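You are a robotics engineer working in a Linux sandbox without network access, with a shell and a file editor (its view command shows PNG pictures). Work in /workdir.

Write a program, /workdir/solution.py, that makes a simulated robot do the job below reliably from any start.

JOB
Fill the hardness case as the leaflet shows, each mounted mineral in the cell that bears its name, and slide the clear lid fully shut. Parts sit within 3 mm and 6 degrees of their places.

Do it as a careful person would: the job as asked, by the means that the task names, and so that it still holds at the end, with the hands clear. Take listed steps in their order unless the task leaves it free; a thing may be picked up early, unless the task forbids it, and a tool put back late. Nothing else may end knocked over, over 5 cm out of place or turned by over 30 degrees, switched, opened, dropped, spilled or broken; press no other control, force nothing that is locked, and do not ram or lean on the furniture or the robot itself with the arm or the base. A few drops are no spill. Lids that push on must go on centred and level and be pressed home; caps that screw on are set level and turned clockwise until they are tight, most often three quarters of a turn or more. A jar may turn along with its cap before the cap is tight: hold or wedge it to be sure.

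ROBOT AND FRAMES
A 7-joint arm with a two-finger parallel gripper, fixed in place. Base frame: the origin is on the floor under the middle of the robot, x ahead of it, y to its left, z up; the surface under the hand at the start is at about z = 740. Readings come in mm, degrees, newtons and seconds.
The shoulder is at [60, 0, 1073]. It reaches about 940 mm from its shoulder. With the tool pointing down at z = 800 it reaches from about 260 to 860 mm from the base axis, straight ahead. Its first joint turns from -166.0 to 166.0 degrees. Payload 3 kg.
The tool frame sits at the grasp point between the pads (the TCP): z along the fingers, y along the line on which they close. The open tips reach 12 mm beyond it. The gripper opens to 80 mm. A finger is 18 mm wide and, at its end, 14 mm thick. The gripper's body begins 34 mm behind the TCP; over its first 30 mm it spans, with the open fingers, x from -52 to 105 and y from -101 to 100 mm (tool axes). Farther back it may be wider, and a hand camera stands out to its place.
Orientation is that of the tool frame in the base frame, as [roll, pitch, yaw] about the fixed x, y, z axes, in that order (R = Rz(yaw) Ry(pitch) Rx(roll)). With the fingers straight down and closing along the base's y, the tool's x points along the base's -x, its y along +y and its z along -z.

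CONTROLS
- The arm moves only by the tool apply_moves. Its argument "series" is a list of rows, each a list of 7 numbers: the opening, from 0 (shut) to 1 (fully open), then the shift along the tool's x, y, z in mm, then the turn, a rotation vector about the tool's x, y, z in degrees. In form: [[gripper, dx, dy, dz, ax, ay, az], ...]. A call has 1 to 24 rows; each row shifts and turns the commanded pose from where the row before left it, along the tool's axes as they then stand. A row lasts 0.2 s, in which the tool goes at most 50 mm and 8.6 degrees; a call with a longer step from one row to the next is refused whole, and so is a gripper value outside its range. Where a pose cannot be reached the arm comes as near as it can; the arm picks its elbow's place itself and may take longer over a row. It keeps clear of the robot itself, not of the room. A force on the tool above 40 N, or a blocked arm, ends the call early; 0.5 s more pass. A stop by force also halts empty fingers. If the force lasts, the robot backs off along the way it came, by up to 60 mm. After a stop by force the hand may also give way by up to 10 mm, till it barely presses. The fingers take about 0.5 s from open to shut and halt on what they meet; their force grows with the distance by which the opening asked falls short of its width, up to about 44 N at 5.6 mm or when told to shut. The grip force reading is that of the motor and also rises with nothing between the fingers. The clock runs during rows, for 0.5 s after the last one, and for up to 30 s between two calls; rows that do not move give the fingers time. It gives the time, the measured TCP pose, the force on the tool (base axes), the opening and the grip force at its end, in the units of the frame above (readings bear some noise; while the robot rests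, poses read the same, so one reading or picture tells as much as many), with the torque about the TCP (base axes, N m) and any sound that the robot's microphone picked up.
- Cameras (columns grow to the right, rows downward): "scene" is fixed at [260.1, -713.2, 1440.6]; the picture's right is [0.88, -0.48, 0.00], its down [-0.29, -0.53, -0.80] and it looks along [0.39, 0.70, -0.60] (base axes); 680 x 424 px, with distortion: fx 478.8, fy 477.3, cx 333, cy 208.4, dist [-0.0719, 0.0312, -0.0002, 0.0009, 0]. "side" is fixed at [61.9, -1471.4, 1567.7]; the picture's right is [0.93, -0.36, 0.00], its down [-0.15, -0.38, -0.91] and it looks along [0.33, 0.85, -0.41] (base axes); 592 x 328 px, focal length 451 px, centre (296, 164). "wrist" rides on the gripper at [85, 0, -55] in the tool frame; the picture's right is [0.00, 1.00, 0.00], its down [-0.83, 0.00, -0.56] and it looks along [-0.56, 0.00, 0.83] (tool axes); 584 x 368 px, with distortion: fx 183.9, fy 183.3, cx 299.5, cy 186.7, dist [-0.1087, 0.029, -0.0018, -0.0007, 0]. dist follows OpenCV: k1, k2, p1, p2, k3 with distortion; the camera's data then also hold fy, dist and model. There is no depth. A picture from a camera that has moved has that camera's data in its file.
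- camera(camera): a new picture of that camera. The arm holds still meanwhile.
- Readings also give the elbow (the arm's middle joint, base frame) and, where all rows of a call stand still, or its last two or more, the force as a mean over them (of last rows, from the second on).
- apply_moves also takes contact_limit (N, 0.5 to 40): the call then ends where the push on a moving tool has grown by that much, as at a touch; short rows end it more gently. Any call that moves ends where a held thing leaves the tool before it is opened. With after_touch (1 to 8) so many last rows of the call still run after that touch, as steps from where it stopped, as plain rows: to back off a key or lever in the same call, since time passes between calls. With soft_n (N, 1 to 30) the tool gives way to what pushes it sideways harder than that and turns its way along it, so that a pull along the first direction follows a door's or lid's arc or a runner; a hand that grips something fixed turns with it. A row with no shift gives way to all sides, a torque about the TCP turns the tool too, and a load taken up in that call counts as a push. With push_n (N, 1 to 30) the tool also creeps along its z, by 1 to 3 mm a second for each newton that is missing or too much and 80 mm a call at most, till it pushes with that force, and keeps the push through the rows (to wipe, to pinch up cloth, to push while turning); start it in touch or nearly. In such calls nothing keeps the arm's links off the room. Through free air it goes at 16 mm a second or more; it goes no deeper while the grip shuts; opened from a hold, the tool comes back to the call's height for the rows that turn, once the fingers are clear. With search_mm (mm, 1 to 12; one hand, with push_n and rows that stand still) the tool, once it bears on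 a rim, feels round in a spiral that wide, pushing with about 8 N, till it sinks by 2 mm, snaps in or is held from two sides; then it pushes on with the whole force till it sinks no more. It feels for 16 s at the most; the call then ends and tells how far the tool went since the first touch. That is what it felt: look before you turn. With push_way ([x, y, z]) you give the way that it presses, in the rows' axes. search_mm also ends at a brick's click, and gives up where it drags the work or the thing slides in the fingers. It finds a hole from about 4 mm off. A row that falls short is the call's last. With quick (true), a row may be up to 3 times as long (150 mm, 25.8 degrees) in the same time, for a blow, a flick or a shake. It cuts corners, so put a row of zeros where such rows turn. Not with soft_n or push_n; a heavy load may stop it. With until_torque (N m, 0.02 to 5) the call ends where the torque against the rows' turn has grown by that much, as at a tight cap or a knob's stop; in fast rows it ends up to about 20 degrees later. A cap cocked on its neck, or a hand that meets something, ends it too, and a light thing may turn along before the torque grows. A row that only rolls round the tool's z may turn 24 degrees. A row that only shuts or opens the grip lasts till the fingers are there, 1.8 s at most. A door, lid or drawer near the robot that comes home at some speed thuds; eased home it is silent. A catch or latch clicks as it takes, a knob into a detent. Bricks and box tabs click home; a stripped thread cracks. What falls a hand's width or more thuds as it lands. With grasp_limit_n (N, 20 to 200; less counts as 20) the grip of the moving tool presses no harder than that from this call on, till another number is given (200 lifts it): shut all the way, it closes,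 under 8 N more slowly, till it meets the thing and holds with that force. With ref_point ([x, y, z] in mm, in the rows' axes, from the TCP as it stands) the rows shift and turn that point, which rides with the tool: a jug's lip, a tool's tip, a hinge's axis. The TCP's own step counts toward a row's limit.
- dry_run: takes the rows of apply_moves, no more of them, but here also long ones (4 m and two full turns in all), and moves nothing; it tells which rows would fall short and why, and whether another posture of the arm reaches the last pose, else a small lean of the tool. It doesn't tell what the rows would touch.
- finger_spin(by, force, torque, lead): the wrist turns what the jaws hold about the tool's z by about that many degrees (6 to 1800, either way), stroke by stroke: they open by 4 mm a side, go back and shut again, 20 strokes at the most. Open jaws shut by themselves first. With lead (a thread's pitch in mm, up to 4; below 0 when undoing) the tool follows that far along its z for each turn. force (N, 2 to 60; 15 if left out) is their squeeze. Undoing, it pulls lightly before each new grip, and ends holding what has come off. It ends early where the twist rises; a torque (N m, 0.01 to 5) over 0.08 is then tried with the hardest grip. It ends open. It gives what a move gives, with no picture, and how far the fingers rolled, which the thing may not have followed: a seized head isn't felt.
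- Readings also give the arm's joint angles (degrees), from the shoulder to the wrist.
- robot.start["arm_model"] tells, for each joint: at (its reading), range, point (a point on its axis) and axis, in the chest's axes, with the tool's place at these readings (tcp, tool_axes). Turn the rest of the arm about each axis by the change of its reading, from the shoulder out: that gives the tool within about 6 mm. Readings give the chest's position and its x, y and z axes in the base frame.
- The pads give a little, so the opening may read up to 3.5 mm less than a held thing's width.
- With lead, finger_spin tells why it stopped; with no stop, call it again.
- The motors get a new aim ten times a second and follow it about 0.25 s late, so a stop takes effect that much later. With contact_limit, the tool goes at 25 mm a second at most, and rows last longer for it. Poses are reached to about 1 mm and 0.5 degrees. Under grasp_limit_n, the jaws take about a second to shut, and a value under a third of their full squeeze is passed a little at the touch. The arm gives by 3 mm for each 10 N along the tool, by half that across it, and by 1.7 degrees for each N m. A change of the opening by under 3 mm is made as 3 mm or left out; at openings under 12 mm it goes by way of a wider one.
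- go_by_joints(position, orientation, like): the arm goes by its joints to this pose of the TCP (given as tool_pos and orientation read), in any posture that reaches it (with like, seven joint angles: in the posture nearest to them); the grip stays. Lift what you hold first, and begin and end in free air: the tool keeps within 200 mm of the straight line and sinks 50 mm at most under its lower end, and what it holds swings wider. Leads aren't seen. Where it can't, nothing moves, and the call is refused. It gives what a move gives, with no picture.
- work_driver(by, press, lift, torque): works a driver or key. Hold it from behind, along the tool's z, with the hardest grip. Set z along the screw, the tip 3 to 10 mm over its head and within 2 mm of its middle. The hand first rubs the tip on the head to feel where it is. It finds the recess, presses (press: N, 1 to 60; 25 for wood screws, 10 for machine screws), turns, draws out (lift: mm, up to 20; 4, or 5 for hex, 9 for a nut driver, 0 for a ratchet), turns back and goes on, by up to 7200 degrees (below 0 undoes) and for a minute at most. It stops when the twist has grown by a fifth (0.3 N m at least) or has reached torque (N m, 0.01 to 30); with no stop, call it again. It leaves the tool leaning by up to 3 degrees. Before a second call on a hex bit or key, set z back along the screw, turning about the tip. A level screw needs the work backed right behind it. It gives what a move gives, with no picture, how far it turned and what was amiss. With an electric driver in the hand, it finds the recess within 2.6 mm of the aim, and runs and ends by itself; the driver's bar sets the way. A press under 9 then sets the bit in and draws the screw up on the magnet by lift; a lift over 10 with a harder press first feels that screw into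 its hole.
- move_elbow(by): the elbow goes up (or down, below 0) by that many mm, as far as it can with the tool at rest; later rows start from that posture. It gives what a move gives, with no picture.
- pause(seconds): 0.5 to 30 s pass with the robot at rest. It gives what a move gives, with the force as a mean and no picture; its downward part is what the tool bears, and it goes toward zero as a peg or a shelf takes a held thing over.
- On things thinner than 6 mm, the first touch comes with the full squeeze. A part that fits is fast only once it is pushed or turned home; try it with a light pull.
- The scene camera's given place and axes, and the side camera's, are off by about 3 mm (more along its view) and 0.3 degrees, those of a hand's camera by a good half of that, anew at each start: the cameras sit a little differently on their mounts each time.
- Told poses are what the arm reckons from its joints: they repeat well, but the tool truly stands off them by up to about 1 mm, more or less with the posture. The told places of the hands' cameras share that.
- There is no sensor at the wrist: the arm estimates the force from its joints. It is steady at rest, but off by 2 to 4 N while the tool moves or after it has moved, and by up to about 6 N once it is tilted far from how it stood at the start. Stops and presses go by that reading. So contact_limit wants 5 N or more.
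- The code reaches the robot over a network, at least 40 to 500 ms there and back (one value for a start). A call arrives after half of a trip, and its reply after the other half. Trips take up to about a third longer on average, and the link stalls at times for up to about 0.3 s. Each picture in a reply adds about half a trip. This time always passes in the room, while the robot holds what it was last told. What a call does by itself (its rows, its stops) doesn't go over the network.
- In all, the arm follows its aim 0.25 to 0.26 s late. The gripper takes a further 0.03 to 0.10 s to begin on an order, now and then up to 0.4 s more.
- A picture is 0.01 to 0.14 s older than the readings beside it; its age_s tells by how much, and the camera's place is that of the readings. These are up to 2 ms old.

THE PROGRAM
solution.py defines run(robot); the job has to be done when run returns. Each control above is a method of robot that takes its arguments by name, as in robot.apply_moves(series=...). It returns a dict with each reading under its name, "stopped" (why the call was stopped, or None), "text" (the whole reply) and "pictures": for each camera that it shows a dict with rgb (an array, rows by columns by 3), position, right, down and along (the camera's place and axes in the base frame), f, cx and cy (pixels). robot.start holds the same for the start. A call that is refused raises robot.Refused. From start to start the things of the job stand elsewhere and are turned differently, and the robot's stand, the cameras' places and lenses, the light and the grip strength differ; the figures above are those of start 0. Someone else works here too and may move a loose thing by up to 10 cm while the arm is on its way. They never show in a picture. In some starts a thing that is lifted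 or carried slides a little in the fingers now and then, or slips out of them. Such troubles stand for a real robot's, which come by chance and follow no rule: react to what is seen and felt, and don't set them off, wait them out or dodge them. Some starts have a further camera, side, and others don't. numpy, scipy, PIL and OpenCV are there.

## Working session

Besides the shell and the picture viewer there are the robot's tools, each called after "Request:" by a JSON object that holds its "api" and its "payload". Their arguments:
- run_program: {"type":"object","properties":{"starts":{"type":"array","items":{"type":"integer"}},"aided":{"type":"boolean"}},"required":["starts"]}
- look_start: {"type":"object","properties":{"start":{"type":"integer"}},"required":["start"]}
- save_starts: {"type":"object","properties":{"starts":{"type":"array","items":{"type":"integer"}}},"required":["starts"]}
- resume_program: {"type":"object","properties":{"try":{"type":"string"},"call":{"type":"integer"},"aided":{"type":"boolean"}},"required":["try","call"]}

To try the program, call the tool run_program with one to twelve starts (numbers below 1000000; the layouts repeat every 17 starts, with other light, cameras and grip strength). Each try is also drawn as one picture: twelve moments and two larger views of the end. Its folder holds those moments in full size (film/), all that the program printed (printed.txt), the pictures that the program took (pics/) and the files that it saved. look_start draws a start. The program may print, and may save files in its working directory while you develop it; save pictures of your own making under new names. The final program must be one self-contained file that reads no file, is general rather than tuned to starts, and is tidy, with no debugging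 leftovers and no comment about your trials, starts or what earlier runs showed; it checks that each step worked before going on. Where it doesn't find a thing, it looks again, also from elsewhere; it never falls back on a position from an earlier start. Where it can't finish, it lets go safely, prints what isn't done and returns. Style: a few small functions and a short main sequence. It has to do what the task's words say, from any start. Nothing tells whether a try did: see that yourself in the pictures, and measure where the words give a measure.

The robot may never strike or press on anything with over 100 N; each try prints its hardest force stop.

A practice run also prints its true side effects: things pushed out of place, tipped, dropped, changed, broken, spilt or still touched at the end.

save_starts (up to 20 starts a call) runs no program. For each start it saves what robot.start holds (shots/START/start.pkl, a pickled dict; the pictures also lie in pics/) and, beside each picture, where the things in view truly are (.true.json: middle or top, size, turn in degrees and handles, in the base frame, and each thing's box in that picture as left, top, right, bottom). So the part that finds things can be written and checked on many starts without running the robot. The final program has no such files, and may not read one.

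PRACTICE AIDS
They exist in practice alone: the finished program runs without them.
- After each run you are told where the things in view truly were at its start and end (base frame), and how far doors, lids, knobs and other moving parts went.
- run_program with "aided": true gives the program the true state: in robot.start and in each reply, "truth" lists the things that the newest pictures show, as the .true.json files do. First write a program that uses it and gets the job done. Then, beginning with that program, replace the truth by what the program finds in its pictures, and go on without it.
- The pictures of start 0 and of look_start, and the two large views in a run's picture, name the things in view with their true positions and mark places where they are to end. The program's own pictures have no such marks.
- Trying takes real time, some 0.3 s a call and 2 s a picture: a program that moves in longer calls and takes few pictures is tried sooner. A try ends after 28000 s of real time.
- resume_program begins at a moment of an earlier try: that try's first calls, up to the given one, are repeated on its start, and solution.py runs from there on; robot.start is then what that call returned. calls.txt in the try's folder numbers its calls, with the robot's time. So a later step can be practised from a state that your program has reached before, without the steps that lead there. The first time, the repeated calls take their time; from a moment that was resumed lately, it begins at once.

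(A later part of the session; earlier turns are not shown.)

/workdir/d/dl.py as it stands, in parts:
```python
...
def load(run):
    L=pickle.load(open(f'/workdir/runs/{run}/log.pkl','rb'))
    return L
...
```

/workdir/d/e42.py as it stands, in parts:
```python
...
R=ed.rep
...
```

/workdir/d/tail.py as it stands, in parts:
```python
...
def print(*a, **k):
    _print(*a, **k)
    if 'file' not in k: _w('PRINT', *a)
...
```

```bash
cd /workdir; cmp solution.py d/main.py && cmp solution.py runs/036_start212/solution.py && cmp solution.py runs/035_start200/solution.py && echo same
cat > d/end036.py <<'E'
import numpy as np
names='talc gypsum calcite fluorite apatite orthoclase quartz topaz corundum'.split()
CELLS={n:(58*(1-i//3),58*(1-i%3)) for i,n in enumerate(names)}
Z=dict(zip(names,(769,767,766,767,768,767,767,769,768)))
E={
212:[(648,-80,771,-92),(709,-25,769,178),(707,-83,767,-2),(704,-139,766,178),(651,-22,767,178),(648,-80,768,88),(647,-138,767,-2),(593,-20,767,88),(591,-78,769,178),(589,-135,768,88),(649,-84,805,-92)],
213:[(661,15,771,-86),(715,77,769,-177),(719,19,767,94),(723,-38,766,-176),(657,72,767,-176),(661,15,768,4),(665,-42,767,-176),(599,68,767,94),(603,11,769,4),(606,-46,768,-86),(661,11,805,94)],
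214:[(673,-86,771,-88),(729,-27,769,92),(731,-85,767,-178),(733,-142,766,-178),(671,-29,767,2),(673,-87,768,2),(675,-144,767,-178),(613,-31,767,-178),(615,-89,769,-178),(617,-146,768,-88),(674,-90,805,92)],
215:[(646,-135,771,-91),(706,-78,769,179),(705,-136,767,-1),(703,-193,766,-92),(648,-77,767,179),(647,-135,768,-1),(645,-192,767,179),(590,-76,767,-2),(588,-134,769,89),(587,-190,768,-91),(646,-139,805,88)],
216:[(655,-38,771,-95),(718,14,769,-95),(713,-43,767,-5),(709,-100,766,85),(660,19,767,-95),(655,-39,768,85),(651,-96,767,-5),(603,24,767,175),(598,-34,769,175),(592,-91,768,-5),(654,-42,805,-95)],
3017:[(648,-80,771,-92),(708,-24,769,178),(707,-82,767,-2),(705,-139,766,178),(651,-22,767,178),(649,-80,768,-92),(647,-137,767,-2),(592,-20,767,88),(591,-78,769,178),(588,-135,768,88),(649,-84,805,-92)],
8121:[(655,-38,771,-95),(718,14,769,-95),(713,-43,767,-5),(708,-101,766,85),(661,19,767,-95),(655,-39,768,175),(651,-95,767,-5),(603,24,767,175),(598,-34,769,175),(593,-91,768,-5),(655,-42,805,-95)],
15002:[(648,-80,771,-92),(709,-24,769,178),(707,-82,767,-92),(705,-139,766,178),(651,-23,767,178),(649,-80,768,88),(647,-137,767,-2),(593,-21,767,88),(591,-79,769,178),(589,-135,768,88),(649,-84,805,-92)],
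44444:[(633,11,771,-93),(695,65,769,87),(691,8,767,-93),(688,-49,766,-3),(636,69,767,177),(634,11,768,-4),(630,-46,767,177),(579,72,767,177),(575,15,769,-3),(573,-43,768,177),(633,7,805,87)],
271828:[(670,14,771,-87),(725,74,769,3),(728,16,767,-87),(731,-40,766,93),(667,71,767,3),(670,14,768,-177),(673,-43,767,-177),(609,69,767,93),(612,11,769,-177),(615,-46,768,-87),(670,10,805,-87)],
314159:[(659,-29,771,-92),(719,28,769,179),(717,-31,767,-92),(716,-88,766,-92),(662,28,767,-92),(659,-29,768,-2),(658,-86,767,-92),(603,30,767,178),(601,-27,769,-2),(600,-85,768,-92),(658,-33,805,88)],
862001:[(660,-29,771,-92),(719,28,769,178),(718,-31,767,-92),(716,-88,766,-2),(662,29,767,-92),(660,-29,768,-2),(658,-86,767,-92),(604,30,767,178),(602,-27,769,-2),(600,-85,768,-92),(659,-33,805,88)],
}
for s,v in E.items():
    c=v[0]; a=np.radians(c[3]+90); R=np.array([[np.cos(a),np.sin(a)],[-np.sin(a),np.cos(a)]])
    offs=[np.linalg.norm(np.r_[R@(np.array(p[:2])-c[:2])-CELLS[n],p[2]-Z[n]]) for n,p in zip(names,v[1:10])]
    yaws=[abs((p[3]-c[3]+45)%90-45) for p in v[1:10]]
    lid=R@(np.array(v[10][:2])-c[:2])
    print(s,'worst offset %.1f mm'%max(offs),'worst turn',max(yaws),'lid',lid.round(1),v[10][2],'lid turn',(v[10][3]-c[3]+90)%180-90)
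E
python3 d/end036.py
for r in 035 036; do echo run $r; for d in runs/${r}_*; do echo $d $(grep -cE "left the tool|slipped out" $d/printed.txt) "|" $(grep -vE "left the tool|slipped out|^Done" $d/printed.txt | tr '\n' ';'); done; done
cd runs/036_start44444; python3 -c "
import json,glob,cv2,numpy as np
fs=sorted(glob.glob('film/*.png'))
ims=[]
for f in fs[:5]+fs[-1:]:
    im=cv2.imread(f); h,w=im.shape[:2]
    c=im.copy()
    for x in range(0,c.shape[1],60): cv2.line(c,(x,0),(x,c.shape[0]),(0,255,0),1)
    cv2.putText(c,f[5:],(5,20),0,0.6,(0,255,255),2)
    ims.append(c)
cv2.imwrite('/workdir/d/v44444.png',np.vstack([np.hstack(ims[:3]),np.hstack(ims[3:])]))
for f in sorted(glob.glob('pics/*_wrist.json'))[:24]:
    print(f,np.round(json.load(open(f))['position']))
"; grep camera calls.txt | head -24 | tr '\n' ';'
```

```text
same
212 worst offset 1.4 mm worst turn 0 lid [ 1.1 -4. ] 805 lid turn 0
213 worst offset 1.5 mm worst turn 1 lid [-0.3 -4. ] 805 lid turn 0
214 worst offset 1.0 mm worst turn 0 lid [ 0.9 -4. ] 805 lid turn 0
215 worst offset 2.0 mm worst turn 1 lid [ 0.1 -4. ] 805 lid turn -1
216 worst offset 1.5 mm worst turn 0 lid [-0.6 -4.1] 805 lid turn 0
3017 worst offset 1.4 mm worst turn 0 lid [ 1.1 -4. ] 805 lid turn 0
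8121 worst offset 1.3 mm worst turn 0 lid [ 0.3 -4. ] 805 lid turn 0
15002 worst offset 1.4 mm worst turn 0 lid [ 1.1 -4. ] 805 lid turn 0
44444 worst offset 1.4 mm worst turn 1 lid [ 0.2 -4. ] 805 lid turn 0
271828 worst offset 1.0 mm worst turn 0 lid [-0.2 -4. ] 805 lid turn 0
314159 worst offset 1.4 mm worst turn 1 lid [-0.9 -4. ] 805 lid turn 0
862001 worst offset 1.4 mm worst turn 0 lid [-0.9 -4. ] 805 lid turn 0
run 035
runs/035_start200 6 | Setback: the talc is not where it was;
runs/035_start201 0 | Setback: the fingers missed the gypsum;
runs/035_start202 0 |
runs/035_start203 0 |
runs/035_start204 0 |
runs/035_start205 0 |
runs/035_start206 0 | Setback: the talc is not where it was;
runs/035_start207 1 |
runs/035_start208 4 |
runs/035_start209 5 |
runs/035_start210 0 |
runs/035_start211 1 |
run 036
runs/036_start15002 1 |
runs/036_start212 0 |
runs/036_start213 3 | Setback: the lid has slid in the fingers;
runs/036_start214 1 |
runs/036_start215 0 |
runs/036_start216 1 |
runs/036_start271828 0 | Setback: the corundum is not where it was;
runs/036_start3017 2 |
runs/036_start314159 4 |
runs/036_start44444 0 |
runs/036_start8121 2 |
runs/036_start862001 0 |
pics/000_wrist.json [ 338.   68. 1060.]
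pics/002_wrist.json [ 530.   -4. 1119.]
pics/004_wrist.json [652.  20. 925.]
pics/007_wrist.json [ 540. -153. 1120.]
pics/009_wrist.json [575.  16. 925.]
pics/012_wrist.json [603.  81. 915.]
pics/014_wrist.json [560.   6. 915.]
pics/016_wrist.json [594.  10. 922.]
pics/019_wrist.json [612. -60. 914.]
pics/021_wrist.json [ 672.  112. 1010.]
pics/024_wrist.json [ 684. -102. 1010.]
pics/026_wrist.json [ 669.  129. 1020.]
pics/028_wrist.json [ 554.  218. 1021.]
pics/031_wrist.json [596. 391. 970.]
pics/033_wrist.json [575. 278. 969.]
pics/036_wrist.json [698. 218. 970.]
pics/038_wrist.json [774. 309. 970.]
pics/041_wrist.json [618. 147. 897.]
pics/054_wrist.json [609.  62. 898.]
pics/056_wrist.json [609.  63. 861.]
pics/068_wrist.json [624.  57. 900.]
pics/071_wrist.json [678.  -2. 900.]
pics/073_wrist.json [647. 262. 896.]
pics/086_wrist.json [603. -41. 899.]
2 1.8 s camera;4 4.5 s camera;6 6.9 s camera;8 9.8 s camera;10 12.4 s camera;12 15.1 s camera;14 16.6 s camera;16 19.4 s camera;18 24.2 s camera;20 29.1 s camera;22 31.4 s camera;24 34.0 s camera;26 37.0 s camera;28 39.6 s camera;30 42.7 s camera;32 45.4 s camera;34 51.3 s camera;44 69.3 s camera;46 71.0 s camera;56 83.1 s camera;58 85.8 s camera;60 88.5 s camera;70 106.1 s camera;72 107.8 s camera;
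```

View /workdir/d/v44444.png

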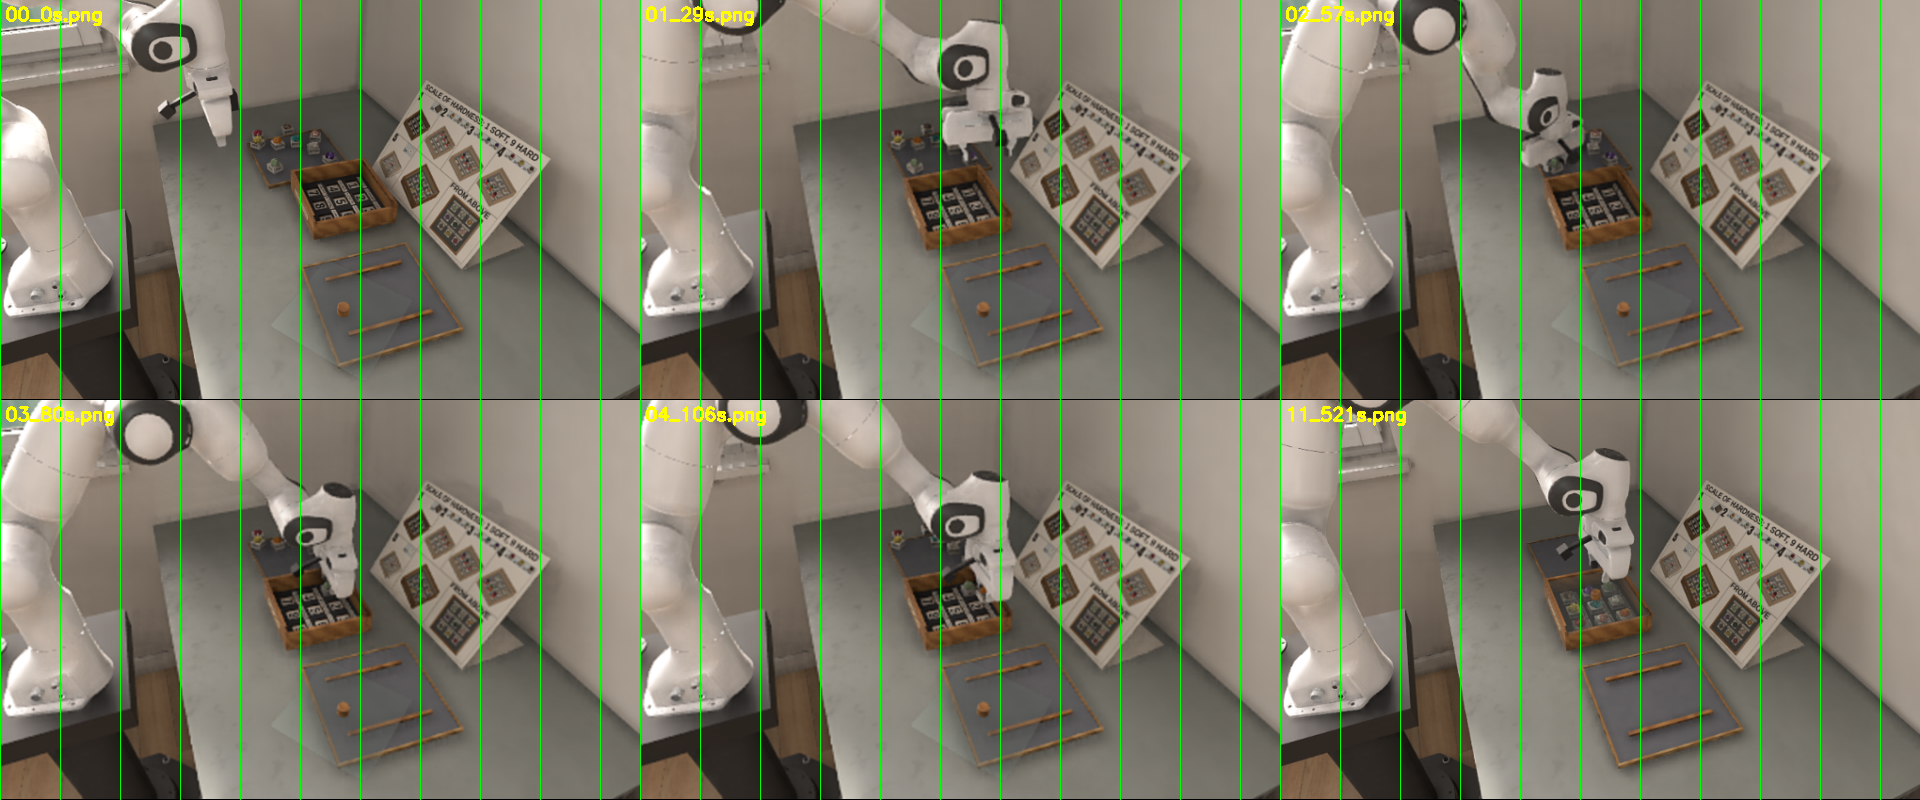

